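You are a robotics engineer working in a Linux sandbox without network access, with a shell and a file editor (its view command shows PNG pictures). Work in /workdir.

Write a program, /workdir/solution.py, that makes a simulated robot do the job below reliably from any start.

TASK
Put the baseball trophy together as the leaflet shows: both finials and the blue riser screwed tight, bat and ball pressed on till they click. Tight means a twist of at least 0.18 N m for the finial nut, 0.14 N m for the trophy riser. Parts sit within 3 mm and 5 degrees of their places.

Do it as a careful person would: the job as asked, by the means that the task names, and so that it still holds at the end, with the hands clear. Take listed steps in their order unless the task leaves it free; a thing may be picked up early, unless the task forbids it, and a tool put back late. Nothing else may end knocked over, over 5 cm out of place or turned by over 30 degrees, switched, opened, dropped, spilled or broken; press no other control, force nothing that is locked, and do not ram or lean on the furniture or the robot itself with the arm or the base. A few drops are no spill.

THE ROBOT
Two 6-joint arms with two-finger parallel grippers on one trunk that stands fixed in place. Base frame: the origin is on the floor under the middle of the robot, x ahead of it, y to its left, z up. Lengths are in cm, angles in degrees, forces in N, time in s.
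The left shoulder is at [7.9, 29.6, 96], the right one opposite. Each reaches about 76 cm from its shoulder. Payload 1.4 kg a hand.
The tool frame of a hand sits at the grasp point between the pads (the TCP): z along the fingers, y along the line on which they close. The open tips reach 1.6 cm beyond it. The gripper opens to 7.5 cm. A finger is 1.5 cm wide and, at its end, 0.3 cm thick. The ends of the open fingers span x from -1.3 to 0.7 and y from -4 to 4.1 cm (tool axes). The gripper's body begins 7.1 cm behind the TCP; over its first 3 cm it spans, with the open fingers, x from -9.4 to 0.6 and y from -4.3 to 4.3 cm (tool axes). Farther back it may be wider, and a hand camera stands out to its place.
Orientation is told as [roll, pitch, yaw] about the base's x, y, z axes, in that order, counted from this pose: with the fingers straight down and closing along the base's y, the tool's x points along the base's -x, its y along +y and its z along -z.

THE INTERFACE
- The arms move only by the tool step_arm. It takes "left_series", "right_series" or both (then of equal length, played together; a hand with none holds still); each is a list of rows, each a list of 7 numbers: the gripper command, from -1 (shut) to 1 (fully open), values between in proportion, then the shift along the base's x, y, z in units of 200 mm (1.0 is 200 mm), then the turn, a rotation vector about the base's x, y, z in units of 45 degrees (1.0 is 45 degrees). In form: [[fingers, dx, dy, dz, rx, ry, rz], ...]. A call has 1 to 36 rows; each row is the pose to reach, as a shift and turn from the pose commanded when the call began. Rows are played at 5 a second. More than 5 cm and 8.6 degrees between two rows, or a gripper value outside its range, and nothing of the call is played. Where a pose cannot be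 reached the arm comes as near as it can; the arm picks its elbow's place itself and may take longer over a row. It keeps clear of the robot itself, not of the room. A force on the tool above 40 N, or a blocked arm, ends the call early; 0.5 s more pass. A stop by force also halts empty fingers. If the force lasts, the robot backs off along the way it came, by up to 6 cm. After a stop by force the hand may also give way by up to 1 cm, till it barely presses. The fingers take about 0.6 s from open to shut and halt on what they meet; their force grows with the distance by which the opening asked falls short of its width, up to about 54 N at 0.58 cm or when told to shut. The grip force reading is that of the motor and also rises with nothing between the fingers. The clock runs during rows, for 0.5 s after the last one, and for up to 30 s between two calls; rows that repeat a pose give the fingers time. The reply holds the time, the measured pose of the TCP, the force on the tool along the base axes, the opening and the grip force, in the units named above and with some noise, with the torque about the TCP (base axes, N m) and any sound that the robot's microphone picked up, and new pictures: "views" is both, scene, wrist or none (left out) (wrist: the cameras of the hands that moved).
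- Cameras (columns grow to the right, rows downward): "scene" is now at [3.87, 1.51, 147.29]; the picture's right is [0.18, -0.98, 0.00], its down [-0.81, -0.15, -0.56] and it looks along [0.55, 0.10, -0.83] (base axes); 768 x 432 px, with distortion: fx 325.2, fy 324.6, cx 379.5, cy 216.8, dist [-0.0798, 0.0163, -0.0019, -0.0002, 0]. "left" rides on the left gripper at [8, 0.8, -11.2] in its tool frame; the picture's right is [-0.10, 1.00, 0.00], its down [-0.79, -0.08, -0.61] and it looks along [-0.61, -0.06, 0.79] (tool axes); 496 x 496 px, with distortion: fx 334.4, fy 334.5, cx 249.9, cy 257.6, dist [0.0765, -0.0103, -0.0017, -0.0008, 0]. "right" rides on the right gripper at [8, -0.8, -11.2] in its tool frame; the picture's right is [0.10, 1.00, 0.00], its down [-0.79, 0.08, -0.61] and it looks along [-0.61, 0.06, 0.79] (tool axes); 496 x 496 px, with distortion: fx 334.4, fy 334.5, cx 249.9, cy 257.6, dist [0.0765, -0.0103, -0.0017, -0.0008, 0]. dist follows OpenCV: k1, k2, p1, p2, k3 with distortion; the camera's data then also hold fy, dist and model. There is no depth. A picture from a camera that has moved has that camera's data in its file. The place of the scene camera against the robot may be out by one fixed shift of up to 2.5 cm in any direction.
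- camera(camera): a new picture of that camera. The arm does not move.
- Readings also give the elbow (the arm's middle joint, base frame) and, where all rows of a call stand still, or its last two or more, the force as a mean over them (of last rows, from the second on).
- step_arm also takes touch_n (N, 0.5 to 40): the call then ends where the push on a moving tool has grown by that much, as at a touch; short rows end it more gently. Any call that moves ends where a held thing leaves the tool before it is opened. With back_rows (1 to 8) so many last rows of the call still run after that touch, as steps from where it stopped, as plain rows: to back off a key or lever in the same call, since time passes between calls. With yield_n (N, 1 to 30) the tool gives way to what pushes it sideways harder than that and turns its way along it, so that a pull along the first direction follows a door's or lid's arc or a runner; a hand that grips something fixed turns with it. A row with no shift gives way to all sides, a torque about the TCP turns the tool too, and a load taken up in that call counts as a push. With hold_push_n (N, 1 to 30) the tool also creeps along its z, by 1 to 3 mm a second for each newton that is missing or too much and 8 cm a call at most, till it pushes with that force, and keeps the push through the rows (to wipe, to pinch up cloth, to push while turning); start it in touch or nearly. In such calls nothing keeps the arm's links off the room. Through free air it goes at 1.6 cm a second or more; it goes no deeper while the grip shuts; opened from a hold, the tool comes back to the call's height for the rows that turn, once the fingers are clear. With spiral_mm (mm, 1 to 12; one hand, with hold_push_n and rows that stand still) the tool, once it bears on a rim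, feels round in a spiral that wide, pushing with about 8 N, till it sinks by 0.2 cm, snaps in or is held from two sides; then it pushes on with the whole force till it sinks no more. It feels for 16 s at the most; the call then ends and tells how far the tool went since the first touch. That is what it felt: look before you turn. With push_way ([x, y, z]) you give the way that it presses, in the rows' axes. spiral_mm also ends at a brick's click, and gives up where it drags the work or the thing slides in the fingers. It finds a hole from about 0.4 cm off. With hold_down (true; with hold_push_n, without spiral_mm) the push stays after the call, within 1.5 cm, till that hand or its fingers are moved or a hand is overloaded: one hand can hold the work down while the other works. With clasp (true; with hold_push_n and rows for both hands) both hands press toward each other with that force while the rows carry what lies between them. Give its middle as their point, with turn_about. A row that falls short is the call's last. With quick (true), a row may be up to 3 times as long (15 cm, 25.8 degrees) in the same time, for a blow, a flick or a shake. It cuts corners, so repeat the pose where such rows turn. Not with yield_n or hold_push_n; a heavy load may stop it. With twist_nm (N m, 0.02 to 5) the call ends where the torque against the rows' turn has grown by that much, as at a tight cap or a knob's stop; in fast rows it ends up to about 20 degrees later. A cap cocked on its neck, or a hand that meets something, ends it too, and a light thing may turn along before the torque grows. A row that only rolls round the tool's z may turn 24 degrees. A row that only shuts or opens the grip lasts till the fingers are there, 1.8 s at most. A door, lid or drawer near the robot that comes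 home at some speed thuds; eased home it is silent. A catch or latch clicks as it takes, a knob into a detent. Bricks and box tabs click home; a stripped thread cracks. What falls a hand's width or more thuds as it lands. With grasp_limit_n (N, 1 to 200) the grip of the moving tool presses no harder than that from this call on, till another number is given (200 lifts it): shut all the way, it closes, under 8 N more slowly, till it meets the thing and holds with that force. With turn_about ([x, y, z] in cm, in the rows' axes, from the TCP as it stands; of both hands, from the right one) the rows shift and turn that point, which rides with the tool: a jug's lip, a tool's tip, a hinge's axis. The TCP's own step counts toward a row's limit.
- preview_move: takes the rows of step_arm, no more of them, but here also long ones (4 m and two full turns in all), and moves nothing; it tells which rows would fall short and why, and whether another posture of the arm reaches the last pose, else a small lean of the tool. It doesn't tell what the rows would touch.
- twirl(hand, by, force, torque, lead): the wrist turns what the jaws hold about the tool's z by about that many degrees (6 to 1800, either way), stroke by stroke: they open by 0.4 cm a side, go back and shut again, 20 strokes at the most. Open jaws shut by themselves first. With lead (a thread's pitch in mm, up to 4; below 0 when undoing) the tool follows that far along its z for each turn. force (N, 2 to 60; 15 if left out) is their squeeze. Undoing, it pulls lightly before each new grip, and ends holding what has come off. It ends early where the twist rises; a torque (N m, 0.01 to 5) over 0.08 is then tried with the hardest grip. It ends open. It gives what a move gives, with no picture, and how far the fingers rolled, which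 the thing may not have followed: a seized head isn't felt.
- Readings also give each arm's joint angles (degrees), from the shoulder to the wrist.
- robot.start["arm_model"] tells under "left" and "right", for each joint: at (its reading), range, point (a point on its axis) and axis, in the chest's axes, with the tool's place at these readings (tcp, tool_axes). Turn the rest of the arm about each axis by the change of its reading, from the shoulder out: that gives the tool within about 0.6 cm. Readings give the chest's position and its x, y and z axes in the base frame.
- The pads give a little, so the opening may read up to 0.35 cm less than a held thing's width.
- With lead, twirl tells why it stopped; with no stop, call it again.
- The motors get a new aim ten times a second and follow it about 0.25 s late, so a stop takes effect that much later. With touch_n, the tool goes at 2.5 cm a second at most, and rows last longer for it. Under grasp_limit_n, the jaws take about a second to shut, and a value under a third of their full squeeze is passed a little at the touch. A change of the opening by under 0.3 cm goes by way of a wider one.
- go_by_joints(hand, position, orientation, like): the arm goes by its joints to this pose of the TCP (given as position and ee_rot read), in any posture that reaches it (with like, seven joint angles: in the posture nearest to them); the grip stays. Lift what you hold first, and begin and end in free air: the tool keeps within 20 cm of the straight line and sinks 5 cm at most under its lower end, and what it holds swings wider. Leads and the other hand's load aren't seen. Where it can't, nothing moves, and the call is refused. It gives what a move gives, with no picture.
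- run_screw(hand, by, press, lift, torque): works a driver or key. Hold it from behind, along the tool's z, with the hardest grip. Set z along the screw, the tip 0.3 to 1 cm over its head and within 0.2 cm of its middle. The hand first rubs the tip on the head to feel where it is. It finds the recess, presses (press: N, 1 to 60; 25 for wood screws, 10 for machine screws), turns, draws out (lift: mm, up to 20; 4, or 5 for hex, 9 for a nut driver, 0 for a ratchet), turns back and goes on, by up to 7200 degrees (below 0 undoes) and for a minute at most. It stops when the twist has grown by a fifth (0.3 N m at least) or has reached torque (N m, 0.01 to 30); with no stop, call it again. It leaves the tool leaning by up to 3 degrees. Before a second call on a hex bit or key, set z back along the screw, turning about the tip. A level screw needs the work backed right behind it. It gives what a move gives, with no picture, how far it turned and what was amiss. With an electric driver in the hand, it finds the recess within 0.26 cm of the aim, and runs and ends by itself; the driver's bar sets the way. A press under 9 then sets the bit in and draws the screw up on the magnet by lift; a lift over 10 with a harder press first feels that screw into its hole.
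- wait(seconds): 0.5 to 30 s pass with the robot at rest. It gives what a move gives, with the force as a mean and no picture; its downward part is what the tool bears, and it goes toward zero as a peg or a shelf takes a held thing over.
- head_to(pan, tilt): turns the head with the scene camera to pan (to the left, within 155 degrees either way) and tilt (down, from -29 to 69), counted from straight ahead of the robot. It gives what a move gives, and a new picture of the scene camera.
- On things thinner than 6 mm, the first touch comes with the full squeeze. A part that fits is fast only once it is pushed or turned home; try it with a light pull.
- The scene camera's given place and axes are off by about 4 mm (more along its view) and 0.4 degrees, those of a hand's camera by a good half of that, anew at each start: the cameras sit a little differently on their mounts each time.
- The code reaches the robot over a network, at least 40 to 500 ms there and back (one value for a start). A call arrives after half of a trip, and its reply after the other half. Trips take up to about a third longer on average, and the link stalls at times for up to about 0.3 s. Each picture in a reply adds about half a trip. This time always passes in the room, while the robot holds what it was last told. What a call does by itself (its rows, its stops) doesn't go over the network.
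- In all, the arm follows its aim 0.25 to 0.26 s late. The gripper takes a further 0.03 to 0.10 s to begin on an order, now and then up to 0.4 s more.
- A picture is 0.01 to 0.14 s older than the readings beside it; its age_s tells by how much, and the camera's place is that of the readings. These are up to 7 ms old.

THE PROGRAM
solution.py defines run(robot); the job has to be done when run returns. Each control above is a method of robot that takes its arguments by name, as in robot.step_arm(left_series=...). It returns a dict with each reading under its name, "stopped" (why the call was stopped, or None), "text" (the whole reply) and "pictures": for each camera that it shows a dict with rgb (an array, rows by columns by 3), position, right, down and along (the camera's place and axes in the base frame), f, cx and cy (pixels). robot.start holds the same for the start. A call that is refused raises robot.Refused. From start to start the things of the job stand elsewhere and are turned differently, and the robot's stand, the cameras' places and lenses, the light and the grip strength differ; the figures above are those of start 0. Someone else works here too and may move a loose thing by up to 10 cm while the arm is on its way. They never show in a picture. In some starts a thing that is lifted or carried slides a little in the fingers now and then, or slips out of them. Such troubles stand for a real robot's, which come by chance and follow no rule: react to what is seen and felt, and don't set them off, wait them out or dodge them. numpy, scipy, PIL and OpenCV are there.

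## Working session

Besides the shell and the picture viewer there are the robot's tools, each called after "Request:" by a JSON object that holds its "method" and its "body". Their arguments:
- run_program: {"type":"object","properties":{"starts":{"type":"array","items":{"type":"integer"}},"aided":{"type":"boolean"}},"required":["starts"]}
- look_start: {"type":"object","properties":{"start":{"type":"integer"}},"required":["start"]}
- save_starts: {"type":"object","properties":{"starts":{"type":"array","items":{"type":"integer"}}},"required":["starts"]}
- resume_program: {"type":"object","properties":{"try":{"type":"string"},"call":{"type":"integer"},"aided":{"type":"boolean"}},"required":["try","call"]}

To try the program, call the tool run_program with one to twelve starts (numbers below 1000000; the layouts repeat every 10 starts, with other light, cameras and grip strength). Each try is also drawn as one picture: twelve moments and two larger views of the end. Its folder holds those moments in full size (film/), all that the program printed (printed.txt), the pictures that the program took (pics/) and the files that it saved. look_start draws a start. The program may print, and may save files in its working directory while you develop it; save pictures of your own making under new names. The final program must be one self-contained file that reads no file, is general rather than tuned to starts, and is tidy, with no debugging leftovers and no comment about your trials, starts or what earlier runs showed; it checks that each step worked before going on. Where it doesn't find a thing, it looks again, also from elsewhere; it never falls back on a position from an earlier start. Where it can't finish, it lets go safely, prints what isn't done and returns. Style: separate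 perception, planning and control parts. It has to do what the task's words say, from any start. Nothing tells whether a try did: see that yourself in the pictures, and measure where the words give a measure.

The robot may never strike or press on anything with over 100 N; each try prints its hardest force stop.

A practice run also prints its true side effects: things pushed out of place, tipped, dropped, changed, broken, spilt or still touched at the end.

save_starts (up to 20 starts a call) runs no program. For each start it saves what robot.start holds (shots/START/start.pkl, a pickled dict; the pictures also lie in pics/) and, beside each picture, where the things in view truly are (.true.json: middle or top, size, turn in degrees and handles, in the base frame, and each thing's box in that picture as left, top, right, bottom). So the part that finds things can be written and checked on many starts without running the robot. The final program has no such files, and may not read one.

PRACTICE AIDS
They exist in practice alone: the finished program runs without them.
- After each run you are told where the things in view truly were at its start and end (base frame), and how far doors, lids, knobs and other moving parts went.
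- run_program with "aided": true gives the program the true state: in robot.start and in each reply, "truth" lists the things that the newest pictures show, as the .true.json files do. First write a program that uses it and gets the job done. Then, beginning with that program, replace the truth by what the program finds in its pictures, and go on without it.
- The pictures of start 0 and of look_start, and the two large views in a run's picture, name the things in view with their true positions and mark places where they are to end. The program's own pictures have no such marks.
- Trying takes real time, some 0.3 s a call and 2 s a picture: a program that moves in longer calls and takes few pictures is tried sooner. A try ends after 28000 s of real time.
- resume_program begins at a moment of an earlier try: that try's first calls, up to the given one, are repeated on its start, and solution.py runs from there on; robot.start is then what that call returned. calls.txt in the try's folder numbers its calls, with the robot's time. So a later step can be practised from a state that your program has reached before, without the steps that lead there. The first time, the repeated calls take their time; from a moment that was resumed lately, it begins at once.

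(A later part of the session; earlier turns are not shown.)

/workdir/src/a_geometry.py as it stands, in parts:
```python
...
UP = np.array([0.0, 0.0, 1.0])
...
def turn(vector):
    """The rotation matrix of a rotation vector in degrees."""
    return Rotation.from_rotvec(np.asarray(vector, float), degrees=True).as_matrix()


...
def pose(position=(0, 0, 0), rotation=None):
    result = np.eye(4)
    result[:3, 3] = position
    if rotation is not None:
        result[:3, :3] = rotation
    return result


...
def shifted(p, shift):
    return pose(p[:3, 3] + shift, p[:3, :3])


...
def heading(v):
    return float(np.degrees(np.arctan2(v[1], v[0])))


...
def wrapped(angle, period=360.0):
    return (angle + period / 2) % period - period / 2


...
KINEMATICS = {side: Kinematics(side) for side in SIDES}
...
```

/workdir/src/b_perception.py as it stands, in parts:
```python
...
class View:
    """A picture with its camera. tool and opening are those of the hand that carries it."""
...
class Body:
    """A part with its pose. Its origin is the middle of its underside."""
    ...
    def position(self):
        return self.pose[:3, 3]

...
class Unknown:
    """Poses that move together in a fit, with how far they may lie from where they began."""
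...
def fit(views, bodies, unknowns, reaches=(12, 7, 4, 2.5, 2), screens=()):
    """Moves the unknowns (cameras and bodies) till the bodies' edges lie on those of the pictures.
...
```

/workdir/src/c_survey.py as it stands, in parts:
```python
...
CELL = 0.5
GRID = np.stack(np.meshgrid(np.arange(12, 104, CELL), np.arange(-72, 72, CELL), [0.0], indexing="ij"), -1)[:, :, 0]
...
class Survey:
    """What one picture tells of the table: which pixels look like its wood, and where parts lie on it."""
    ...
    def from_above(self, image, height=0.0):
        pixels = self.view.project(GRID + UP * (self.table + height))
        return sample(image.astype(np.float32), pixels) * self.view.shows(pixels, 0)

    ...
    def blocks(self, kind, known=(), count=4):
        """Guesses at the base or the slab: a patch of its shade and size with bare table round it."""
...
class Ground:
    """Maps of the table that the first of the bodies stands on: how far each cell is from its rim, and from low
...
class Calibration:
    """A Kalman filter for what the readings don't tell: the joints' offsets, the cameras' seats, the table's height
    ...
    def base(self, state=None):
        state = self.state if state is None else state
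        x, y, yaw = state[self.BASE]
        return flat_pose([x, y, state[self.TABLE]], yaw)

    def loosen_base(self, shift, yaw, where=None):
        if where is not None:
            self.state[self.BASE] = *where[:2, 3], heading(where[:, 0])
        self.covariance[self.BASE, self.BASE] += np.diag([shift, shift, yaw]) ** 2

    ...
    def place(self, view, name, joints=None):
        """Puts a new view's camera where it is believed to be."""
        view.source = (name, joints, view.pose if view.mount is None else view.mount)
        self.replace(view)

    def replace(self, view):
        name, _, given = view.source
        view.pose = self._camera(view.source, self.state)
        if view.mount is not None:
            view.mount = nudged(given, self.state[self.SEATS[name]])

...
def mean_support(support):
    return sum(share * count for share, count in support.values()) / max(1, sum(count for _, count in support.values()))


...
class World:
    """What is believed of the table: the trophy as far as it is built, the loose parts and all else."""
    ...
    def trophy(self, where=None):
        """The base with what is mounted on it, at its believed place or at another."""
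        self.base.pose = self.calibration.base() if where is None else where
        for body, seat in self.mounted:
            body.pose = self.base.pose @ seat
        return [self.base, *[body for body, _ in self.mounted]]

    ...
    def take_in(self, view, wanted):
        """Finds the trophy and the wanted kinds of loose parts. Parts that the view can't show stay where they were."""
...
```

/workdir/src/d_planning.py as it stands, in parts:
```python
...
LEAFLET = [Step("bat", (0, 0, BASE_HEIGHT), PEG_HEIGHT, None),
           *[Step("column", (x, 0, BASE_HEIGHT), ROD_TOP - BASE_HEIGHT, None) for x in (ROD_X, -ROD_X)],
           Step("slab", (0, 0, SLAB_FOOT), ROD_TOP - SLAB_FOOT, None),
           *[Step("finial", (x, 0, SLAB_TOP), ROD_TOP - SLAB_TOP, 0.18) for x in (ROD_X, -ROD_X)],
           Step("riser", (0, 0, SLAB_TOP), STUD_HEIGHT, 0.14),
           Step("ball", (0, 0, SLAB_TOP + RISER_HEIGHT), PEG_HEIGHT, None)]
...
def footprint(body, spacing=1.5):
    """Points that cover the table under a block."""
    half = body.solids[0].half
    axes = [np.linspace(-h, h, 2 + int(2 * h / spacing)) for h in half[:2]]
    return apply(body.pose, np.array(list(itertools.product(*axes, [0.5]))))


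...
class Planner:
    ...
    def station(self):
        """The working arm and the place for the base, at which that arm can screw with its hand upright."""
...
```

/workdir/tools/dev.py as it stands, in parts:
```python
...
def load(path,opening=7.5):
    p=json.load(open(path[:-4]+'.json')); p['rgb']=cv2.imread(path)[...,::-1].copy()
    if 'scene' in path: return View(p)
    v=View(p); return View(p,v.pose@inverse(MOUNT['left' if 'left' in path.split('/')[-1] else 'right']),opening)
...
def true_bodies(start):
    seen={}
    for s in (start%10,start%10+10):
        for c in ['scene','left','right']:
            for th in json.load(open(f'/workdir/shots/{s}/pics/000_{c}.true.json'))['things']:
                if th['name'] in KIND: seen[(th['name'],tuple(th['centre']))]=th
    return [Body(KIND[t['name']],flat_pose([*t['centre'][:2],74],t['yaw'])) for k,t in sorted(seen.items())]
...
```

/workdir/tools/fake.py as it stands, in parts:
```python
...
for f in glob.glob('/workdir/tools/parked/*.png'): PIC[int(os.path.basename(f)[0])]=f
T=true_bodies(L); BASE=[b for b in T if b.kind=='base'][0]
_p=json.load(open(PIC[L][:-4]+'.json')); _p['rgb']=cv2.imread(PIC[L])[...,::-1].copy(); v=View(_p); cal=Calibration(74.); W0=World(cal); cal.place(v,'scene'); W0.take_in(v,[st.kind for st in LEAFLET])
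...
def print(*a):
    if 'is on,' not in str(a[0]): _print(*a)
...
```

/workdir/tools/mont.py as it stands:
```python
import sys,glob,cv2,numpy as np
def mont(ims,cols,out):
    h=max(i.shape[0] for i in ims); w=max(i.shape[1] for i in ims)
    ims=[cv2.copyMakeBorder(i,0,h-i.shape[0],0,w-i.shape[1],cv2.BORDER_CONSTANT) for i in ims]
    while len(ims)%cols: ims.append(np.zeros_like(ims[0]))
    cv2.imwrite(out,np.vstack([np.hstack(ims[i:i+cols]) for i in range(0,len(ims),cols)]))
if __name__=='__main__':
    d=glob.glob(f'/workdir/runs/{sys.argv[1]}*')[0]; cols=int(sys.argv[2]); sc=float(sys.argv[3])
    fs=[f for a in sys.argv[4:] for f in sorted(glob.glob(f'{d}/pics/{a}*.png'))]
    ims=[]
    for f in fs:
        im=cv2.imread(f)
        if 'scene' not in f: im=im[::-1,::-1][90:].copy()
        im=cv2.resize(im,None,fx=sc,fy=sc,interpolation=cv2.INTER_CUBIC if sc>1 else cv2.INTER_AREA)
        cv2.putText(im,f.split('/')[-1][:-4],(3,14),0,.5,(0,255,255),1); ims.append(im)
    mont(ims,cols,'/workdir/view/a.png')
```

```bash
cd /workdir && sed -n 270,510p src/c_survey.py
```

```text
    def table(self):
        return self.calibration.table()

    def trophy(self, where=None):
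        """The base with what is mounted on it, at its believed place or at another."""
        self.base.pose = self.calibration.base() if where is None else where
        for body, seat in self.mounted:
            body.pose = self.base.pose @ seat
        return [self.base, *[body for body, _ in self.mounted]]

    def note_gap(self, seat, gap):
        """Notes how high the part that was mounted last stands over its seat."""
        body, where = self.mounted[-1]
        self.mounted[-1] = (body, pose(seat + UP * gap, where[:3, :3]))

    def room(self, points, without=(), most=4.0):
        """How far each point is from anything that stands on the table."""
        flat = points.reshape(-1, 3)
        room = np.full(len(flat), most)
        if self.ground is None:
            return room.reshape(points.shape[:-1])
        for apart, height in ((self.ground.low, Ground.LOW), (self.ground.tall, Ground.TALL)):
            room = np.minimum(room, np.hypot(on_grid(apart, flat), np.maximum(flat[:, 2] - self.table() - height, 0)))
        for body in [*self.trophy(), *self.loose]:
            if body not in without:
                corners = body.corners()
                near = ((flat > corners.min(0) - most) & (flat < corners.max(0) + most)).all(1)
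                if near.any():
                    room[near] = np.minimum(room[near], body.clearance(flat[near]))
        return room.reshape(points.shape[:-1])

    # ---- the head's camera, or any other that overlooks the table

    def _best_on_table(self, view, guesses, bodies_at, screens=()):
        """Fits bodies that stand together on the table from several guesses at their pose, till one holds."""
        best = (0.0, None)
        for guess in guesses:
            bodies = bodies_at(guess)
            unknown = Unknown(bodies, [1.5, 1.5, 0.01, 0.01, 0.01, 8])
            support = mean_support(fit([view], bodies, [unknown], (6, 4, 2.5, 2), screens))
            if support > best[0]:
                best = (support, bodies[0].pose.copy())
            if support > 0.72:
                break
        return best[1] if best[0] > 0.55 else None

    def _trophy_guesses(self, survey):
        if self.base is not None:
            believed = self.calibration.base()
            yield believed
            for shift in outline_shifts(survey.view, self.trophy(), self.trophy(), 50):
                middle = believed[:3, 3] + UP * 5
                yield shifted(believed, survey.view.on_plane([survey.view.project(middle) + shift], middle[2])[0] - middle)
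        self.base = self.base or Body("base", pose())
        for _, guess in survey.blocks("base"):
            yield guess.pose

    def _find_trophy(self, survey):
        view, first = survey.view, self.ground is None
        found = self._best_on_table(view, self._trophy_guesses(survey), self.trophy)
        if found is None:
            if first:
                self.base = None
                raise Trouble("the trophy's base is not in sight")
            return
        believed = self.calibration.base()
        turned_by = wrapped(heading(found[:, 0]) - heading(believed[:, 0]), 180)
        if first or np.linalg.norm((found - believed)[:2, 3]) > 1.2 or abs(turned_by) > 5:
            self.calibration.loosen_base(3, 10, flat_pose(found[:3, 3], heading(believed[:, 0]) + turned_by))
            camera = Unknown([view], [2, 2, 2, 1, 1, 1])
            fit([view], self.trophy(), [camera], (3, 2, 2))
            self.calibration.learn(view, camera)
            self.calibration.replace(view)

    def _find_slab(self, survey):
        slab, trophy = Body("slab", pose()), self.trophy()

        def guesses():
            yield from (flat_pose([*body.position[:2], survey.table], heading(body.pose[:, 0]))
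                        for body in self.loose if body.kind == "slab")
            yield from (guess.pose for _, guess in survey.blocks("slab", trophy))

        def slab_at(where):
            slab.pose = where
            return [slab]

        found = self._best_on_table(survey.view, guesses(), slab_at, trophy)
        return [] if found is None or self._is_phantom(*slab_at(found)) else [slab]

    def _is_phantom(self, body):
        """Whether a hand has twice looked for such a part there in vain."""
        return sum(other.kind == body.kind and other.upright() == body.upright()
                   and np.linalg.norm(body.position - other.position) < 2 for other in self.phantoms) > 1

    def _find_small_parts(self, survey, known, wanted):
        ground = Ground(survey, known)
        parts = []
        for lying in (False, True):
            missing = [kind for kind in LYING if sum(part.kind == kind for part in parts) < wanted.count(kind)]
            if missing:
                for quality, part in survey.small_parts(known + parts, missing if lying else ()):
                    needed = sum(other.kind == part.kind for other in parts) < wanted.count(part.kind)
                    printed = on_grid(ground.within_tall, part.middle()) > 3.2
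                    if needed and quality > 0.42 and not printed and not self._is_phantom(part):
                        parts.append(part)
        return parts

    def take_in(self, view, wanted):
        """Finds the trophy and the wanted kinds of loose parts. Parts that the view can't show stay where they were."""
        survey = Survey(view, self.table())
        if view.mount is None:
            self._find_trophy(survey)
            survey.table = self.table()
        trophy = self.trophy()
        parts = self._find_slab(survey) if "slab" in wanted else []
        parts += self._find_small_parts(survey, trophy + parts, wanted)
        hidden = survey.covered(trophy + parts, 2) | (view.hand > 0)
        for part in self.loose:
            alike = [other for other in parts if other.kind == part.kind]
            pixels = view.project(part.corners())
            out_of_sight = np.mean(~view.shows(pixels) | (sample(hidden.astype(np.uint8), pixels[None])[0] > 0)) > 0.15
            if (len(alike) < wanted.count(part.kind) and (out_of_sight or view.mount is not None)
                    and all(np.linalg.norm(other.position - part.position) > 3 for other in alike)):
                parts.append(part)
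        self.loose = parts
        if view.mount is None:
            self.ground, self.eye = Ground(survey, trophy + parts), view.pose[:3, 3]

    # ---- a hand's camera, close up

    def measure_grip(self, view, part, grip):
        """The pose of a held part in the tool's frame, as the hand's camera sees it."""
        tool, best = view.tool(), (0.0, grip)
        across, along = tool[:3, 1], (tool @ grip)[:3, 2]
        axes = np.array([np.cross(across, along), across, along]).T
        for slid, tipped in ((0, 0), (0.7, 0), (0, 12), (0, -12), (-0.7, 0), (1.4, 0), (0, 25), (0, -25)):
            about = tool[:3, 3] + tool[:3, 2]
            part.pose = pose(about - along * slid, turn(across * tipped)) @ pose(-about) @ tool @ grip
            unknown = Unknown([part], [0.35, 0.15, 0.35, 2, 5, 4 if part.kind == "slab" else 0.01], axes, about)
            support = fit([view], [part], [unknown])[view, part][0]
            if support > best[0]:
                best = (support, inverse(tool) @ part.pose)
            if support > 0.55:
                break
        if best[0] < 0.35:
            raise Trouble(f"the {part.kind} is not in the hand as it should be")
        return best[1]

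    def _with_play(self, on_slab):
        """The slab and the columns have play on the rods. What the work is done on is the measure for the rest."""
        base, *mounted = self.trophy()
        columns = [Unknown([body], [0.08, 0.08, 0.02, 0.01, 0.01, 0.01]) for body in mounted if body.kind == "column"]
        kinds = ("base", "bat", "finial") if on_slab else ("slab",)
        others = [body for body in (base, *mounted) if body.kind in kinds]
        return columns + ([Unknown(others, [0.08, 0.08, 0.02, 0.01, 0.01, 0.6])] if others else [])

    def sight(self, view, part=None, grip=None, calibrated=True):
        """Fits a hand's camera to the trophy and learns from it. Returns the tool's pose in the base's own frame."""
        trophy, believed = self.trophy(), view.pose.copy()
        carried = [] if part is None else [part]
        middle = self.base.position + UP * 5
        on_slab = any(body.kind in ("riser", "ball") for body in trophy + carried)

        def put(camera_pose):
            view.pose = camera_pose
            if part is not None:
                part.pose = view.tool() @ grip

        def guesses():
            """Where the camera may be, how far from that, and how many pixels off."""
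            near, wide = ([0.6, 0.6, 0.35, 0.5, 0.5, 1.5], (7, 4, 2.5, 2)), ([2, 2, 2, 5, 5, 5], (12, 7, 4, 2.5, 2))
            if calibrated:
                yield believed, *near
                put(believed)
            pixel = view.project(middle)
            shifts = outline_shifts(view, trophy, trophy + carried, 40 if calibrated else 80, 4)
            moved = [shifted(believed, middle - view.on_plane([pixel + shift], middle[2])[0]) for shift in shifts]
            leant = [pose(believed[:3, 3], turn_between(*view.rays([pixel + shift, pixel])) @ believed[:3, :3])
                     for shift in (0, *shifts)]
            swung = [flat_pose(middle, yaw) @ pose(-middle) @ believed for yaw in (4, -4)]
            if calibrated:
                yield from ((guess, [0.8, 0.8, 0.35, 0.6, 0.6, 4], wide[1]) for guess in swung + moved)
            yield from ((guess, *wide) for guess in leant)

        best = (0.0, None, None)
        for guess, spread, reaches in guesses():
            put(guess)
            camera = Unknown([view, *carried], spread, origin=view.tool()[:3, 3])
            support = mean_support(fit([view], trophy, [camera, *self._with_play(on_slab)], reaches, carried + self.loose))
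            support -= 0.03 * calibrated * np.linalg.norm(difference(view.pose, believed)[3:5])
            if support > best[0] + 0.02:
                best = (support, view.pose.copy(), camera)
            if support > 0.75:
                break
        self.trophy()
        if best[0] < 0.45:
            put(believed)
            raise Trouble("the trophy is not where it was")
        put(best[1])
        seen = inverse(self.base.pose) @ view.tool()
        self.calibration.loosen_arm(view.source[0])
        self.calibration.loosen_base(0.03, 0.1)
        self.calibration.learn(view, best[2])
        return seen

    def locate(self, view, part, reach=45):
        """Moves a loose part to where a hand's camera sees it."""
        others = [body for body in [*self.trophy(), *self.loose] if body is not part]
        believed, middle = part.pose.copy(), part.middle()
        turns = part.kind == "slab" or not part.upright()
        best = (0.0, believed)
        for shift in outline_shifts(view, [part], [part, *others], reach, 4):
            part.pose = shifted(believed, view.on_plane([view.project(middle) + shift], middle[2])[0] - middle)
            unknown = Unknown([part], [1, 1, 0.35, 0.01, 0.01, 8 if turns else 0.01], origin=part.middle())
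            support, count = fit([view], [part], [unknown], screens=others)[view, part]
            support *= min(1, count / 25)
            if support > best[0]:
                best = (support, part.pose.copy())
            if support > 0.62:
                break
        if best[0] < 0.42:
            part.pose = believed
            self.phantoms.append(part)
            self.loose = [other for other in self.loose if other is not part]
            raise Trouble(f"the {part.kind} is not where it was seen")
        part.pose = best[1]

    def gap_under(self, view, part, seat):
        """How high a mounted part stands over a seat, by a view that sight has placed. None if it isn't there."""
        trophy = self.trophy(self.base.pose)
        believed = part.pose.copy()
        others, best = [body for body in trophy if body is not part], (0.0, None)
        for gap in (0.0, 0.6):
            part.pose = pose(apply(self.base.pose, seat) + UP * gap, believed[:3, :3])
            unknown = Unknown([part], [0.12, 0.12, 0.6, 1, 1, 0.01])
            support = fit([view], [part], [unknown], (7, 4, 2.5, 2), others)[view, part][0]
            best = max(best, (support, float(part.position[2] - self.base.position[2] - seat[2])), key=lambda entry: entry[0])
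        part.pose = believed
        return best[1] if best[0] > 0.35 else None
```

```bash
cd /workdir && cat tools/dev.py tools/t11.py; ls -la tools/parked; ls runs | tail -14; ls runs/023_start31 runs/023_start31/pics | head -30
```

```text
import glob,json,sys,pickle,time
sys.path.insert(0,'/workdir/tools')
from mont import mont
for _f in sorted(glob.glob('/workdir/src/[a-g]_*.py')): exec(compile(open(_f).read(),_f,'exec'))
np.set_printoptions(precision=2,suppress=True,linewidth=200)
MOUNT={s:pose([8,.8*g,-11.2],Rotation.from_matrix(np.array([[-.097*g,.995,0],[-.787,-.077*g,-.612],[-.609,-.06*g,.791]]).T).as_matrix()) for s,g in SIDES.items()}
KIND={'trophy base':'base','trophy column':'column','marble slab':'slab','little bat':'bat','finial nut':'finial','trophy riser':'riser','trophy ball':'ball'}
def load(path,opening=7.5):
    p=json.load(open(path[:-4]+'.json')); p['rgb']=cv2.imread(path)[...,::-1].copy()
    if 'scene' in path: return View(p)
    v=View(p); return View(p,v.pose@inverse(MOUNT['left' if 'left' in path.split('/')[-1] else 'right']),opening)
def pic(run,name,opening=7.5): return load(glob.glob(f'/workdir/runs/{run}*/pics/{name}*.png')[0],opening)
def true_bodies(start):
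    seen={}
    for s in (start%10,start%10+10):
        for c in ['scene','left','right']:
            for th in json.load(open(f'/workdir/shots/{s}/pics/000_{c}.true.json'))['things']:
                if th['name'] in KIND: seen[(th['name'],tuple(th['centre']))]=th
    return [Body(KIND[t['name']],flat_pose([*t['centre'][:2],74],t['yaw'])) for k,t in sorted(seen.items())]
def overlay(view,bodies,sc=2,box=None,gamma=.7,screens=(),dots=True):
    im=(255*(view.rgb[...,::-1]/255)**gamma).astype(np.uint8)
    hulls=hand_hulls(view.tool(),view.opening) if view.mount is not None else []
    S=[seen_edges(view,b,[*bodies,*hulls,*screens]) for b in bodies]
    if box=='auto':
        P=np.vstack([s['pixel'] for s in S]); lo=np.maximum(P.min(0)-8,0).astype(int); hi=(P.max(0)+8).astype(int); box=(*lo,*(hi-lo))
    x0,y0,w,h=box or (0,0,*view.size)
    im=cv2.resize(im[y0:y0+h,x0:x0+w],None,fx=sc,fy=sc,interpolation=cv2.INTER_CUBIC)
    for s in S:
        for p,o in zip(s['pixel'],s['outline']):
            q=((p-[x0,y0]+.5)*sc-.5).round().astype(int)
            if sc>=2: cv2.circle(im,tuple(q),1,(0,255,0) if o else (255,255,0),-1)
            elif 0<=q[1]<im.shape[0] and 0<=q[0]<im.shape[1]: im[q[1],q[0]]=(0,255,0)
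    return im if view.mount is None else im[::-1,::-1].copy()
def aim(view,bodies,reach=50,others=(),**kw):
    best=None; p0=view.pose.copy()
    mid=np.mean([b.position for b in bodies],0)+UP*2
    for s in outline_shifts(view,bodies,[*bodies,*others],reach):
        view.pose=p0.copy()
        u=Unknown([view],[1.5,1.5,1.5,4,4,4],origin=view.tool()[:3,3])
        px=view.project(mid); r=view.rays([px,px+s])
        view.pose=pose(p0[:3,3],turn_between(r[1],r[0])@p0[:3,:3]); u.frame=view.pose@inverse(p0)@u.frame
        sup=fit([view],bodies,[u],screens=others,**kw)
        sc=sum(a*b for a,b in sup.values())/max(1,sum(b for a,b in sup.values()))
        if best is None or sc>best[0]: best=(sc,view.pose.copy(),s)
    view.pose=best[1]
    return best[0],difference(view.tool(),p0@inverse(view.mount)),best[2]
exec(open('/workdir/tools/refit.py').read().split("if 'refit.py'")[0])
ims=[]
for s in range(30,40):
    d,L=logof(sys.argv[1],s+int(sys.argv[2])); e=[e for e in L['log'] if e['what']=='take_in' and e['side']=='scene'][int(sys.argv[3])]; v=view_of(d,e); w=world_of(e); S=Survey(v,w.table()); known=w.trophy()+[b for b in w.loose if b.kind=='slab']
    G=Ground(S,known); P=S.small_parts(known)
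    print(s,[(b.kind[:3],b.position[:2].round().tolist(),round(q,2),round(float(on_grid(G.within_tall,b.middle())),1)) for q,b in P if q>.35 and on_grid(G.tall,b.middle())<1])
    G=Ground(S,known+[b for q,b in P if q>.42 and on_grid(G.within_tall,b.middle())<3])
    im=np.dstack([S.from_above(v.rgb[...,c]) for c in (2,1,0)]); m=im.copy(); m[G.rim>0,1]+=60; m[G.low==0]=(0,0,255); m[G.tall==0]=(255,0,0)
    ims.append(np.clip(np.vstack([m,im])[::-1,::-1],0,255).astype(np.uint8))
mont(ims,5,'/workdir/view/a.png')
total 4012
drwxr-xr-x 2 agent agent   4096 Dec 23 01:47 .
drwxr-xr-x 3 agent agent   4096 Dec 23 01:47 ..
-rw-r--r-- 1 agent agent    273 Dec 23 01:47 0.json
-rw-r--r-- 1 agent agent 412518 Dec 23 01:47 0.png
-rw-r--r-- 1 agent agent    269 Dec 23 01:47 1.json
-rw-r--r-- 1 agent agent 398333 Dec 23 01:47 1.png
-rw-r--r-- 1 agent agent    273 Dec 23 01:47 2.json
-rw-r--r-- 1 agent agent 392743 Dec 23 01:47 2.png
-rw-r--r-- 1 agent agent    272 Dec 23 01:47 3.json
-rw-r--r-- 1 agent agent 394551 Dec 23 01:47 3.png
-rw-r--r-- 1 agent agent    270 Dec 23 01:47 4.json
-rw-r--r-- 1 agent agent 421156 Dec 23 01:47 4.png
-rw-r--r-- 1 agent agent    268 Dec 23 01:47 5.json
-rw-r--r-- 1 agent agent 421224 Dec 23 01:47 5.png
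-rw-r--r-- 1 agent agent    271 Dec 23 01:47 6.json
-rw-r--r-- 1 agent agent 403247 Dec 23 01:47 6.png
-rw-r--r-- 1 agent agent    270 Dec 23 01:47 7.json
-rw-r--r-- 1 agent agent 393370 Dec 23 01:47 7.png
-rw-r--r-- 1 agent agent    273 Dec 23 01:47 8.json
-rw-r--r-- 1 agent agent 410731 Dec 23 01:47 8.png
-rw-r--r-- 1 agent agent    269 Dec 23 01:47 9.json
-rw-r--r-- 1 agent agent 391241 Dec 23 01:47 9.png
021_start26
021_start27
021_start28
021_start29
023_start30
023_start31
023_start32
023_start33
023_start34
023_start35
023_start36
023_start37
023_start38
023_start39
runs/023_start31:
calls.txt
film
film.png
log.pkl
pics
printed.txt
solution.py
trace.txt

runs/023_start31/pics:
000_left.json
000_left.png
000_right.json
000_right.png
000_scene.json
000_scene.png
004_scene.json
004_scene.png
007_right.json
007_right.png
010_right.json
010_right.png
013_right.json
013_right.png
016_scene.json
016_scene.png
019_right.json
019_right.png
021_right.json
```

View /workdir/tools/parked/1.png

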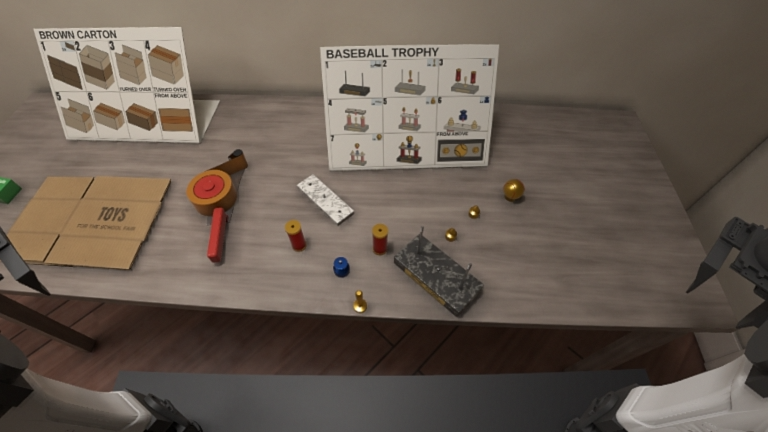

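```bash
cd /workdir && cat > tools/t13.py <<'E'
exec(open('/workdir/tools/dev.py').read())
for L in range(10):
  for tab in (74.,75.):
    v=load_scene=None
    p=json.load(open(f'/workdir/tools/parked/{L}.json')); p['rgb']=cv2.imread(f'/workdir/tools/parked/{L}.png')[...,::-1].copy(); v=View(p)
    cal=Calibration(tab); W=World(cal); cal.place(v,'scene'); S=Survey(v,tab); W.base=Body('base',pose()); out=[]
    for sc,g in S.blocks('base'):
        bodies=W.trophy(g.pose.copy()); u=Unknown(bodies,[1.5,1.5,.01,.01,.01,8]); sup=mean_support(fit([v],bodies,[u],(6,4,2.5,2)))
        out.append((round(sc,2),g.position[:2].tolist(),round(heading(g.pose[:,0])),round(sup,2)))
    B=[b for b in true_bodies(L) if b.kind=='base'][0]
    print(L,tab,B.position[:2],round(heading(B.pose[:,0])),out)
E
timeout 200 python3 tools/t13.py; cat src/b_perception.py
```

```text
0 74.0 [59.4 12.3] -102 [(0.75, [57.0, 12.5], 68, 0.9), (0.6, [59.0, -59.5], 128, 0.18), (0.57, [57.0, 7.5], 82, 0.38), (0.54, [62.0, -63.5], 142, 0.27)]
0 75.0 [59.4 12.3] -102 [(0.75, [56.5, 12.5], 68, 0.86), (0.59, [58.0, -59.0], 128, 0.29), (0.57, [56.0, 7.5], 82, 0.4), (0.53, [62.0, -62.0], 135, 0.14)]
1 74.0 [ 39.2 -11.9] -135 [(0.71, [22.0, -56.0], 98, 0.3), (0.69, [39.5, -11.5], 60, 0.5), (0.63, [23.0, -61.5], 105, 0.26), (0.59, [42.5, -7.5], 53, 0.29)]
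1 75.0 [ 39.2 -11.9] -135 [(0.71, [22.0, -55.5], 98, 0.31), (0.68, [39.0, -11.5], 60, 0.76), (0.59, [42.0, -7.5], 53, 0.28), (0.59, [21.0, -50.5], 98, 0.26)]
2 74.0 [46.8 16.6] 131 [(0.79, [44.0, 14.5], 128, 0.95), (0.55, [56.0, -65.0], 150, 0.25), (0.55, [47.0, 10.5], 135, 0.28), (0.53, [24.5, 7.5], 82, 0.13)]
2 75.0 [46.8 16.6] 131 [(0.77, [43.5, 14.0], 128, 0.83), (0.55, [55.0, -64.0], 150, 0.25), (0.54, [24.0, 6.5], 82, 0.11), (0.54, [24.0, 54.0], 0, 0.14)]
3 74.0 [44.9  1.7] -133 [(0.71, [43.0, 1.5], 60, 0.65), (0.64, [20.5, -54.5], 98, 0.15), (0.56, [23.5, 61.5], 0, 0.16), (0.52, [23.0, 15.0], 82, 0.09)]
3 75.0 [44.9  1.7] -133 [(0.7, [42.5, 1.5], 60, 0.68), (0.62, [20.5, -53.0], 98, 0.12), (0.55, [24.0, 59.5], 0, 0.15), (0.52, [22.5, 15.0], 82, 0.1)]
4 74.0 [53.7 -1.7] -135 [(0.9, [50.5, -2.0], 38, 0.92), (0.73, [57.0, -46.0], 128, 0.26), (0.64, [46.5, -5.0], 45, 0.41), (0.6, [54.0, -42.0], 150, 0.17)]
4 75.0 [53.7 -1.7] -135 [(0.89, [49.5, -2.0], 38, 0.83), (0.74, [56.0, -45.5], 128, 0.25), (0.61, [53.0, -41.5], 150, 0.16), (0.61, [45.5, -5.0], 38, 0.37)]
5 74.0 [37.2 -7.6] -136 [(0.73, [37.5, -9.0], 45, 0.89), (0.55, [40.5, -5.0], 38, 0.51), (0.54, [22.5, 54.0], 0, 0.11), (0.53, [22.5, 12.5], 82, 0.25)]
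5 75.0 [37.2 -7.6] -136 [(0.71, [36.5, -9.0], 45, 0.84), (0.56, [40.0, -5.0], 38, 0.49), (0.54, [22.0, 9.5], 82, 0.2), (0.53, [85.0, -43.5], 150, 0.12)]
6 74.0 [52.8 15. ] -104 [(0.91, [51.5, 15.5], 82, 0.94), (0.61, [52.5, 20.5], 75, 0.34), (0.59, [51.0, 10.5], 82, 0.43), (0.55, [24.0, 57.5], 0, 0.18)]
6 75.0 [52.8 15. ] -104 [(0.91, [50.5, 15.0], 82, 0.91), (0.62, [52.0, 20.0], 75, 0.41), (0.58, [50.0, 10.0], 82, 0.41), (0.56, [25.0, 30.0], 90, 0.24)]
7 74.0 [58.9  4.4] -99 [(0.89, [58.0, 3.5], 82, 0.58), (0.6, [25.0, -52.0], 0, 0.3), (0.6, [58.0, -1.5], 75, 0.31), (0.52, [60.5, -65.5], 165, 0.24)]
7 75.0 [58.9  4.4] -99 [(0.89, [57.5, 3.5], 82, 0.9), (0.6, [25.0, -51.5], 0, 0.3), (0.59, [57.0, -1.5], 75, 0.28), (0.55, [59.5, -65.5], 158, 0.24)]
8 74.0 [55.8 13.1] -104 [(0.87, [54.5, 13.0], 75, 0.88), (0.6, [52.0, 8.5], 68, 0.38), (0.57, [59.0, -61.0], 120, 0.27), (0.54, [55.5, 18.0], 68, 0.29)]
8 75.0 [55.8 13.1] -104 [(0.88, [53.5, 12.5], 75, 0.89), (0.58, [51.0, 8.0], 68, 0.38), (0.57, [58.5, -60.5], 120, 0.29), (0.55, [54.5, 17.5], 68, 0.34)]
9 74.0 [62.2  9.1] -101 [(0.94, [59.0, 7.0], 75, 0.92), (0.6, [61.5, 11.5], 75, 0.38), (0.59, [59.5, 2.0], 82, 0.41), (0.56, [60.0, -65.5], 165, 0.25)]
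9 75.0 [62.2  9.1] -101 [(0.94, [58.0, 6.5], 75, 0.88), (0.62, [59.5, -65.5], 0, 0.3), (0.62, [60.5, 11.0], 68, 0.4), (0.55, [54.5, -65.5], 0, 0.11)]


# ======================================================================================
# Perception: pictures, and fitting the shapes of the parts to their edges
# ======================================================================================

def ramp(value, low, high):
    return np.clip((value - low) / (high - low), 0, 1)


def sample(image, pixels):
    """Bilinear samples of an image at pixels (rows of an array, columns, x and y)."""
    pixels = pixels.astype(np.float32)
    return cv2.remap(image, pixels[..., 0], pixels[..., 1], cv2.INTER_LINEAR, borderMode=cv2.BORDER_REPLICATE)


class View:
    """A picture with its camera. tool and opening are those of the hand that carries it."""

    def __init__(self, picture, tool=None, opening=None):
        axes = np.array([picture["right"], picture["down"], picture["along"]], float).T
        self.pose = pose(picture["position"], Rotation.from_matrix(axes).as_matrix())
        self.focal = np.array([picture["f"], picture.get("fy", picture["f"])])
        self.centre = np.array([picture["cx"], picture["cy"]])
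        self.distortion = np.array(picture.get("dist", np.zeros(5)), float)
        self.rgb = np.asarray(picture["rgb"], np.float32)
        self.size = np.array(self.rgb.shape[1::-1])
        self.mount = None if tool is None else inverse(tool) @ self.pose
        self.opening = opening
        self.hand = self._hand_mask()
        self.likeness = self._likeness()

    def tool(self):
        return self.pose @ inverse(self.mount)

    def project(self, points):
        local = (points - self.pose[:3, 3]) @ self.pose[:3, :3]
        flat = np.clip(local[..., :2] / np.maximum(local[..., 2:], 0.2), -1.6, 1.6)
        x, y = flat[..., 0], flat[..., 1]
        k1, k2, p1, p2, k3 = self.distortion
        r2 = np.minimum(x * x + y * y, 2.4)
        gain = 1 + r2 * (k1 + r2 * (k2 + r2 * k3))
        bent = np.stack([x * gain + 2 * p1 * x * y + p2 * (r2 + 2 * x * x),
                         y * gain + p1 * (r2 + 2 * y * y) + 2 * p2 * x * y], -1)
        return bent * self.focal + self.centre

    def rays(self, pixels):
        matrix = np.array([[self.focal[0], 0, self.centre[0]], [0, self.focal[1], self.centre[1]], [0, 0, 1]])
        flat = cv2.undistortPoints(np.asarray(pixels, float).reshape(-1, 1, 2), matrix, self.distortion)[:, 0]
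        return unit(np.c_[flat, np.ones(len(flat))] @ self.pose[:3, :3].T)

    def on_plane(self, pixels, height):
        rays = self.rays(pixels)
        return self.pose[:3, 3] + rays * ((height - self.pose[2, 3]) / np.minimum(rays[:, 2:], -1e-3))

    def shows(self, pixels, border=3):
        return ((pixels > border) & (pixels < self.size - 1 - border)).all(-1)

    def fill(self, mask, points, value=1):
        hull = cv2.convexHull(np.round(self.project(points) * 8).astype(np.int32))
        cv2.fillConvexPoly(mask, hull, value, shift=3)

    def _hand_mask(self):
        """The pixels that the camera's own hand covers."""
        mask = np.zeros(self.rgb.shape[:2], np.uint8)
        if self.mount is not None:
            for corners in (*finger_corners(self.opening), PALM):
                self.fill(mask, apply(self.tool(), corners))
        return mask

    def _likeness(self):
        """For each material, an image that is high where the picture looks like it."""
        soft = cv2.GaussianBlur(self.rgb, (0, 0), 0.7)
        log = np.log(soft + 6)
        warm, yellow = log[..., 0] - log[..., 1], log[..., 1] - log[..., 2]
        light = np.log(soft.mean(2) + 6)
        plain = (abs(warm - 0.1) < 0.2) & (abs(yellow - 0.1) < 0.25) & (light > np.log(50)) & (self.hand == 0)
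        if plain.sum() > 2000:
            warm, yellow = warm - np.median(warm[plain]), yellow - np.median(yellow[plain])
        self.warm, self.yellow, self.light = warm, yellow, light
        kernel = cv2.getStructuringElement(cv2.MORPH_ELLIPSE, (5, 5))
        return {GOLD: ramp(yellow, 0.2, 0.7) * ramp(yellow - warm, -0.1, 0.25),
                RED: ramp(warm - np.maximum(yellow, 0), 0.3, 0.8),
                BLUE: ramp(-warm - yellow, 0.45, 1.0),
                WHITE: 2.0 * cv2.morphologyEx(light, cv2.MORPH_CLOSE, kernel) - 2 * abs(yellow),
                DARK: -1.6 * cv2.morphologyEx(light, cv2.MORPH_OPEN, kernel) - 2 * abs(warm + yellow + 0.2)}


class Body:
    """A part with its pose. Its origin is the middle of its underside."""

    def __init__(self, kind, where):
        self.kind, self.pose, self.solids = kind, where, SHAPES[kind]
        self._pieces = [piece for solid in self.solids for piece in solid.pieces()]
        self._corners = np.unique(np.vstack([points for points, _ in self._pieces]), axis=0)

    @property
    def position(self):
        return self.pose[:3, 3]

    @property
    def axis(self):
        return self.pose[:3, 2]

    def upright(self):
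        return self.axis[2] > 0.85

    def corners(self):
        return apply(self.pose, self._corners)

    def middle(self):
        corners = self.corners()
        return (corners.min(0) + corners.max(0)) / 2

    def edges(self, eye, spacing):
        local = apply(inverse(self.pose), eye)
        samples = joined([s for solid in self.solids for s in solid.edges(local, spacing)])
        samples["point"] = apply(self.pose, samples["point"])
        for key in ("tangent", "outward"):
            samples[key] = unit(samples[key]) @ self.pose[:3, :3].T
        return samples

    def hides(self, eye, points):
        back = inverse(self.pose)
        return np.any([solid.hides(apply(back, eye), apply(back, points)) for solid in self.solids], axis=0)

    def pieces(self):
        return [(apply(self.pose, points), material) for points, material in self._pieces]

    def clearance(self, points):
        local = apply(inverse(self.pose), points)
        return np.min([solid.clearance(local) for solid in self.solids], axis=0)


class Hull:
    """A convex piece of a hand that may hide parts from a camera."""

    def __init__(self, corners):
        self.planes = ConvexHull(corners).equations

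    def hides(self, eye, points):
        slope = (points - eye) @ self.planes[:, :3].T
        share = -(self.planes[:, :3] @ eye + self.planes[:, 3]) / np.where(abs(slope) < 1e-9, 1e-9, slope)
        first = np.where(slope < 0, share, 0).max(1)
        last = np.where(slope > 0, share, 1).min(1)
        return np.maximum(first, 0) < np.minimum(last, 0.995)


def hand_hulls(tool, opening):
    return [Hull(apply(tool, corners)) for corners in (*finger_corners(opening), PALM)]


def seen_edges(view, body, screens, pixel_spacing=3.5):
    """The samples of a body's edges that the view shows, with their pixels and normals."""
    eye = view.pose[:3, 3]
    spacing = pixel_spacing * max(np.linalg.norm(body.position + body.pose[:3, 2] * 2 - eye), 8) / view.focal[0]
    samples = body.edges(eye, spacing)
    point = samples["point"]
    pixel = view.project(point)
    samples = chosen(dict(samples, pixel=pixel), view.shows(pixel) & ((point - eye) @ view.pose[:3, 2] > 2))
    probe = samples["point"] + 0.04 * samples["outward"] + 0.05 * unit(eye - samples["point"])
    hidden = np.zeros(len(probe), bool)
    for screen in screens:
        hidden |= screen.hides(eye, probe)
    samples = chosen(samples, ~hidden)
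    point, pixel = samples["point"], samples["pixel"]
    along = unit(view.project(point + 0.01 * samples["tangent"]) - pixel)
    normal = np.c_[along[:, 1], -along[:, 0]]
    outward = ((view.project(point + 0.01 * samples["outward"]) - pixel) * normal).sum(1)
    samples["normal"] = normal * np.where(outward < 0, -1, 1)[:, None]
    return samples


def edge_candidates(view, samples, reach, keep=4):
    """Offsets along the normals where the picture has an edge, and how well each suits its sample."""
    offsets = np.arange(-reach - 3, reach + 3.01, 0.5)
    normal, pixel = samples["normal"], samples["pixel"]
    line = pixel[:, None] + offsets[:, None] * normal[:, None]
    along = np.c_[-normal[:, 1], normal[:, 0]][:, None]
    colours = sum(sample(view.rgb, line + k * along) for k in (-1.2, 0, 1.2)) / 3
    slope = np.linalg.norm(ndimage.gaussian_filter1d(colours, 1.3, axis=1, order=1, mode="nearest"), axis=2) * 2
    level = ndimage.uniform_filter1d(colours.mean(2), 7, axis=1)
    suit = ramp(slope / (level + 25), 0.02, 0.17)
    for material, image in view.likeness.items():
        rows = (samples["material"] == material) & samples["outline"]
        if rows.any():
            likeness = sample(image, line[rows])
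            drop = np.roll(likeness, 4, axis=1) - np.roll(likeness, -4, axis=1)
            least = 0.5 if material == WHITE else 0.12
            suit[rows] *= least + (1 - least) * ramp(drop, 0, 0.5)
    before, after = np.roll(slope, 1, axis=1), np.roll(slope, -1, axis=1)
    suit *= (slope >= before) & (slope > after) & (abs(offsets) <= reach)
    fine = offsets + 0.25 * (before - after) / np.minimum(before - 2 * slope + after, -1e-6)
    best = np.argsort(-suit * np.exp(-0.5 * (offsets / reach) ** 2), axis=1)[:, :keep]
    return np.take_along_axis(np.clip(fine, -reach - 1, reach + 1), best, 1), np.take_along_axis(suit, best, 1)


class Unknown:
    """Poses that move together in a fit, with how far they may lie from where they began."""

    def __init__(self, members, spread, axes=None, origin=None):
        self.members = members
        self.frame = pose(members[0].pose[:3, 3] if origin is None else origin)
        self.begin = self.frame.copy()
        both = np.kron(np.eye(2), np.eye(3) if axes is None else axes)
        self.covariance = both @ np.diag(np.asarray(spread, float) ** 2) @ both.T
        self.stiffness = np.linalg.inv(self.covariance)

    def move(self, step):
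        frame = nudged(self.frame, step)
        for member in self.members:
            member.pose = frame @ inverse(self.frame) @ member.pose
        self.frame = frame


def fit(views, bodies, unknowns, reaches=(12, 7, 4, 2.5, 2), screens=()):
    """Moves the unknowns (cameras and bodies) till the bodies' edges lie on those of the pictures.

    Returns, for each view and body, the share of edge samples that the picture bears out and their number.
    """
    support = {}
    for reach in reaches:
        hulls = [hull for view in views if view.mount is not None for hull in hand_hulls(view.tool(), view.opening)]
        rows, candidates, suits, weights, spans = [], [], [], [], []
        for view, body in itertools.product(views, bodies):
            samples = seen_edges(view, body, [*bodies, *hulls, *screens])
            count = len(samples["pixel"])
            support[view, body] = (0.0, count)
            if count < 4:
                continue
            point = samples["point"]
            pull = np.stack([((view.project(point + 0.01 * axis) - samples["pixel"]) * samples["normal"]).sum(1)
                             for axis in np.eye(3)], 1) * 100
            row = np.zeros((count, 6 * len(unknowns)))
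            for k, unknown in enumerate(unknowns):
                sign = (body in unknown.members) - (view in unknown.members)
                row[:, 6 * k:6 * k + 6] = sign * np.c_[pull, np.radians(np.cross(point - unknown.frame[:3, 3], pull))]
            offsets, suit = edge_candidates(view, samples, reach)
            spans.append((view, body, sum(map(len, rows)), count))
            rows.append(row), candidates.append(offsets), suits.append(suit), weights.append(samples["weight"])
        if not rows:
            break
        rows, candidates, suits, weights = map(np.concatenate, (rows, candidates, suits, weights))
        stiffness = block_diag(*[unknown.stiffness for unknown in unknowns])
        strayed = np.concatenate([difference(unknown.frame, unknown.begin) for unknown in unknowns])
        step = np.zeros(rows.shape[1])
        for width in np.geomspace(reach * 0.6, max(reach * 0.25, 0.6), 6):
            miss = candidates - (rows @ step)[:, None]
            match = suits * np.exp(-0.5 * (miss / width) ** 2)
            share = match / (match.sum(1, keepdims=True) + 0.25)
            weight = weights * share.sum(1) / (width + 0.6) ** 2
            target = (share * candidates).sum(1) / np.maximum(share.sum(1), 1e-9)
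            covariance = np.linalg.inv(rows.T @ (rows * weight[:, None]) + stiffness)
            step = covariance @ (rows.T @ (weight * target) - stiffness @ strayed)
        for k, unknown in enumerate(unknowns):
            own = slice(6 * k, 6 * k + 6)
            unknown.move(step[own])
            unknown.covariance = covariance[own, own]
        borne = ramp((suits * (abs(candidates - (rows @ step)[:, None]) < 1.3)).max(1), 0.05, 0.4)
        for view, body, first, count in spans:
            part = slice(first, first + count)
            support[view, body] = (float(np.average(borne[part], weights=weights[part])), count)
    return support


def outline_shifts(view, bodies, screens, reach, count=3):
    """The likeliest shifts, in pixels, that lay the bodies' outlines on the picture's."""
    samples = joined([seen_edges(view, body, screens, 5.0) for body in bodies])
    steps = np.arange(-reach, reach + 0.1, 2.0)
    shifts = np.stack(np.meshgrid(steps, steps), -1).reshape(-1, 2)
    score = np.zeros(len(shifts))
    for material, image in view.likeness.items():
        rows = (samples["material"] == material) & samples["outline"]
        if rows.any():
            image = cv2.GaussianBlur(image, (0, 0), 1.5)
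            pixels, normal = samples["pixel"][rows][:, None] + shifts, samples["normal"][rows][:, None]
            drop = sample(image, pixels - 3 * normal) - sample(image, pixels + 3 * normal)
            free = sample(view.hand, pixels) == 0
            score += (np.clip(drop, -0.1, 0.6) * free).sum(0)
    score = score.reshape(len(steps), -1)
    peaks = np.flatnonzero(score == ndimage.maximum_filter(score, 5))
    return shifts[peaks[np.argsort(-score.flat[peaks])[:count]]]
```

```bash
cd /workdir && python3 - <<'E'
p='src/c_survey.py'; s=open(p).read()
old=s[s.index("        best = (0.0, None)\n        for guess in guesses:\n            bodies = bodies_at(guess)"):s.index("    def _trophy_guesses")]
new='''        best = (0.0, None)
        for guess in guesses:
            for turned in (0, 12, -12):
                bodies = bodies_at(guess @ pose(rotation=turn(UP * turned)))
                for reaches in ((6, 4, 2.5), (4, 2.5, 2)):
                    unknown = Unknown(bodies, [1.5, 1.5, 0.01, 0.01, 0.01, 8])
                    support = mean_support(fit([view], bodies, [unknown], reaches, screens))
                if support > best[0]:
                    best = (support, bodies[0].pose.copy())
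                if support > 0.8:
                    break
            if best[0] > 0.72:
                break
        return best[1] if best[0] > 0.55 else None

'''
s=s.replace(old,new); open(p,'w').write(s)
E
grep -n "^def pose" -A6 src/a_geometry.py
cat > tools/t13.py <<'E'
exec(open('/workdir/tools/dev.py').read())
for L in range(10):
  for tab in (73.,75.):
    p=json.load(open(f'/workdir/tools/parked/{L}.json')); p['rgb']=cv2.imread(f'/workdir/tools/parked/{L}.png')[...,::-1].copy(); v=View(p)
    cal=Calibration(tab); W=World(cal); cal.place(v,'scene'); t=time.process_time(); W.take_in(v,[s.kind for s in LEAFLET])
    T=true_bodies(L); B=[b for b in T if b.kind=='base'][0]; S=[b for b in T if b.kind=='slab'][0]; s=[b for b in W.loose if b.kind=='slab']
    print(L,tab,(W.trophy()[0].position-B.position)[:2],round(wrapped(heading(W.base.pose[:,0])-heading(B.pose[:,0]),180),1),[((b.position-S.position)[:2],round(wrapped(heading(b.pose[:,0])-heading(S.pose[:,0]),180),1)) for b in s],len(W.loose),round(time.process_time()-t,1))
E
timeout 300 python3 tools/t13.py
```

```text
51:def pose(position=(0, 0, 0), rotation=None):
52-    result = np.eye(4)
53-    result[:3, 3] = position
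54-    if rotation is not None:
55-        result[:3, :3] = rotation
56-    return result
57-
0 73.0 [-0.53  0.66] 0.6 [(array([-0.45,  0.96]), -0.2)] 8 1.4
0 75.0 [-0.84  0.61] 0.1 [(array([-0.77,  0.83]), -0.2)] 8 1.5
1 73.0 [ 0.76 -0.39] 0.1 [(array([ 1.01, -0.08]), 0.2)] 8 1.5
1 75.0 [ 0.62 -0.32] -0.2 [(array([ 0.82, -0.09]), 0.3)] 8 1.7
2 73.0 [-1.11 -1.21] -0.2 [(array([-1.06, -1.13]), -0.1)] 8 1.4
2 75.0 [-1.3 -1.3] 0.3 [(array([-1.28, -1.26]), -0.1)] 8 1.5
3 73.0 [-0.62  0.86] 0.2 [(array([-0.48,  1.12]), 0.4)] 8 1.4
3 75.0 [-0.83  0.86] -0.0 [(array([-0.76,  1.02]), 0.4)] 8 1.5
4 73.0 [-0.86  0.35] -0.3 [(array([-0.8 ,  0.48]), 0.2)] 8 1.5
4 75.0 [-1.27  0.37] -0.8 [(array([-1.32,  0.48]), 0.2)] 8 1.4
5 73.0 [ 0.36 -0.78] -0.1 [(array([ 0.63, -0.48]), 0.4)] 8 1.6
5 75.0 [ 0.25 -0.73] -0.3 [(array([ 0.48, -0.5 ]), 0.3)] 8 1.6
6 73.0 [0.17 0.97] 0.4 [(array([0.17, 1.15]), -0.1)] 8 1.5
6 75.0 [-0.16  0.88] 0.1 [(array([-0.06,  0.98]), -0.1)] 8 1.6
7 73.0 [ 1.57 -0.52] 0.1 [(array([ 1.62, -0.35]), -0.1)] 8 1.6
7 75.0 [ 1.32 -0.53] -0.1 [(array([ 1.38, -0.43]), -0.1)] 8 1.5
8 73.0 [-0.42  0.46] -0.0 [(array([-0.26,  0.77]), -0.4)] 8 1.4
8 75.0 [-0.72  0.41] -0.3 [(array([-0.59,  0.62]), -0.5)] 8 1.5
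9 73.0 [-0.65 -1.73] -0.4 [(array([-0.68, -1.64]), -0.4)] 8 1.4
9 75.0 [-1.12 -1.78] -0.7 [(array([-1.08, -1.79]), -0.4)] 8 1.5
```

```bash
cd /workdir && python3 - <<'E'
p='tools/fake.py'; s=open(p).read()
s=s.replace("T=true_bodies(L); BASE","T=true_bodies(L); T=[b for k,b in enumerate(T) if not any(o.kind==b.kind and np.linalg.norm(o.position-b.position)<1 for o in T[:k])]; BASE")
open(p,'w').write(s)
E
cat > tools/t14.py <<'E'
exec(open('/workdir/tools/dev.py').read())
ims=[]
for L in map(int,sys.argv[1]):
    T=true_bodies(L); T=[b for k,b in enumerate(T) if not any(o.kind==b.kind and np.linalg.norm(o.position-b.position)<1 for o in T[:k])]; BASE=[b for b in T if b.kind=='base'][0]
    p=json.load(open(f'/workdir/tools/parked/{L}.json')); p['rgb']=cv2.imread(f'/workdir/tools/parked/{L}.png')[...,::-1].copy(); v=View(p)
    cal=Calibration(74.); W=World(cal); cal.place(v,'scene'); W.take_in(v,[s.kind for s in LEAFLET])
    v.pose=shifted(v.pose,BASE.position-W.trophy()[0].position); S=Survey(v,74.); G=Ground(S,[BASE]+[b for b in T if b is not BASE])
    cal.state[30]=74; cal.loosen_base(0,0,BASE.pose); W.loose=[b for b in T if b is not BASE]; W.ground=G; P=Planner(W)
    im=np.dstack([S.from_above(v.rgb[...,c]) for c in (2,1,0)]); m=im.copy(); m[G.rim>0,1]+=40; m[G.low==0]=(0,0,255); m[G.tall==0]=(255,0,0)
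    m=cv2.resize(np.clip(m,0,255).astype(np.uint8),None,fx=2,fy=2)
    px=lambda p:tuple(((p[:2]-GRID[0,0,:2])/CELL*2)[::-1].round().astype(int))
    try:
        side,st=P.station(); print(L,side,st[:2],BASE.position[:2],len(T))
        cv2.polylines(m,[cv2.convexHull(np.array([px(q) for q in footprint(BASE)+st-BASE.position]))],True,(0,255,255),1)
    except Trouble as e: print(L,e)
    for K in KINEMATICS.values():
        for r in (24,37.5,41): cv2.circle(m,px(K.root),int(r/CELL*2),(255,255,255),1)
    ims.append(m[::-1,::-1].copy())
mont(ims,3,'/workdir/view/a.png')
E
timeout 300 python3 tools/t14.py 234790
```

```text
2 right [ 42.  -31.5] [46.8 16.6] 9
3 right [ 39. -27.] [44.9  1.7] 9
4 right [ 33.  -13.5] [53.7 -1.7] 9
7 right [ 45. -36.] [58.9  4.4] 9
9 right [ 43.5 -31.5] [62.2  9.1] 9
0 left [45. 24.] [59.4 12.3] 9
```

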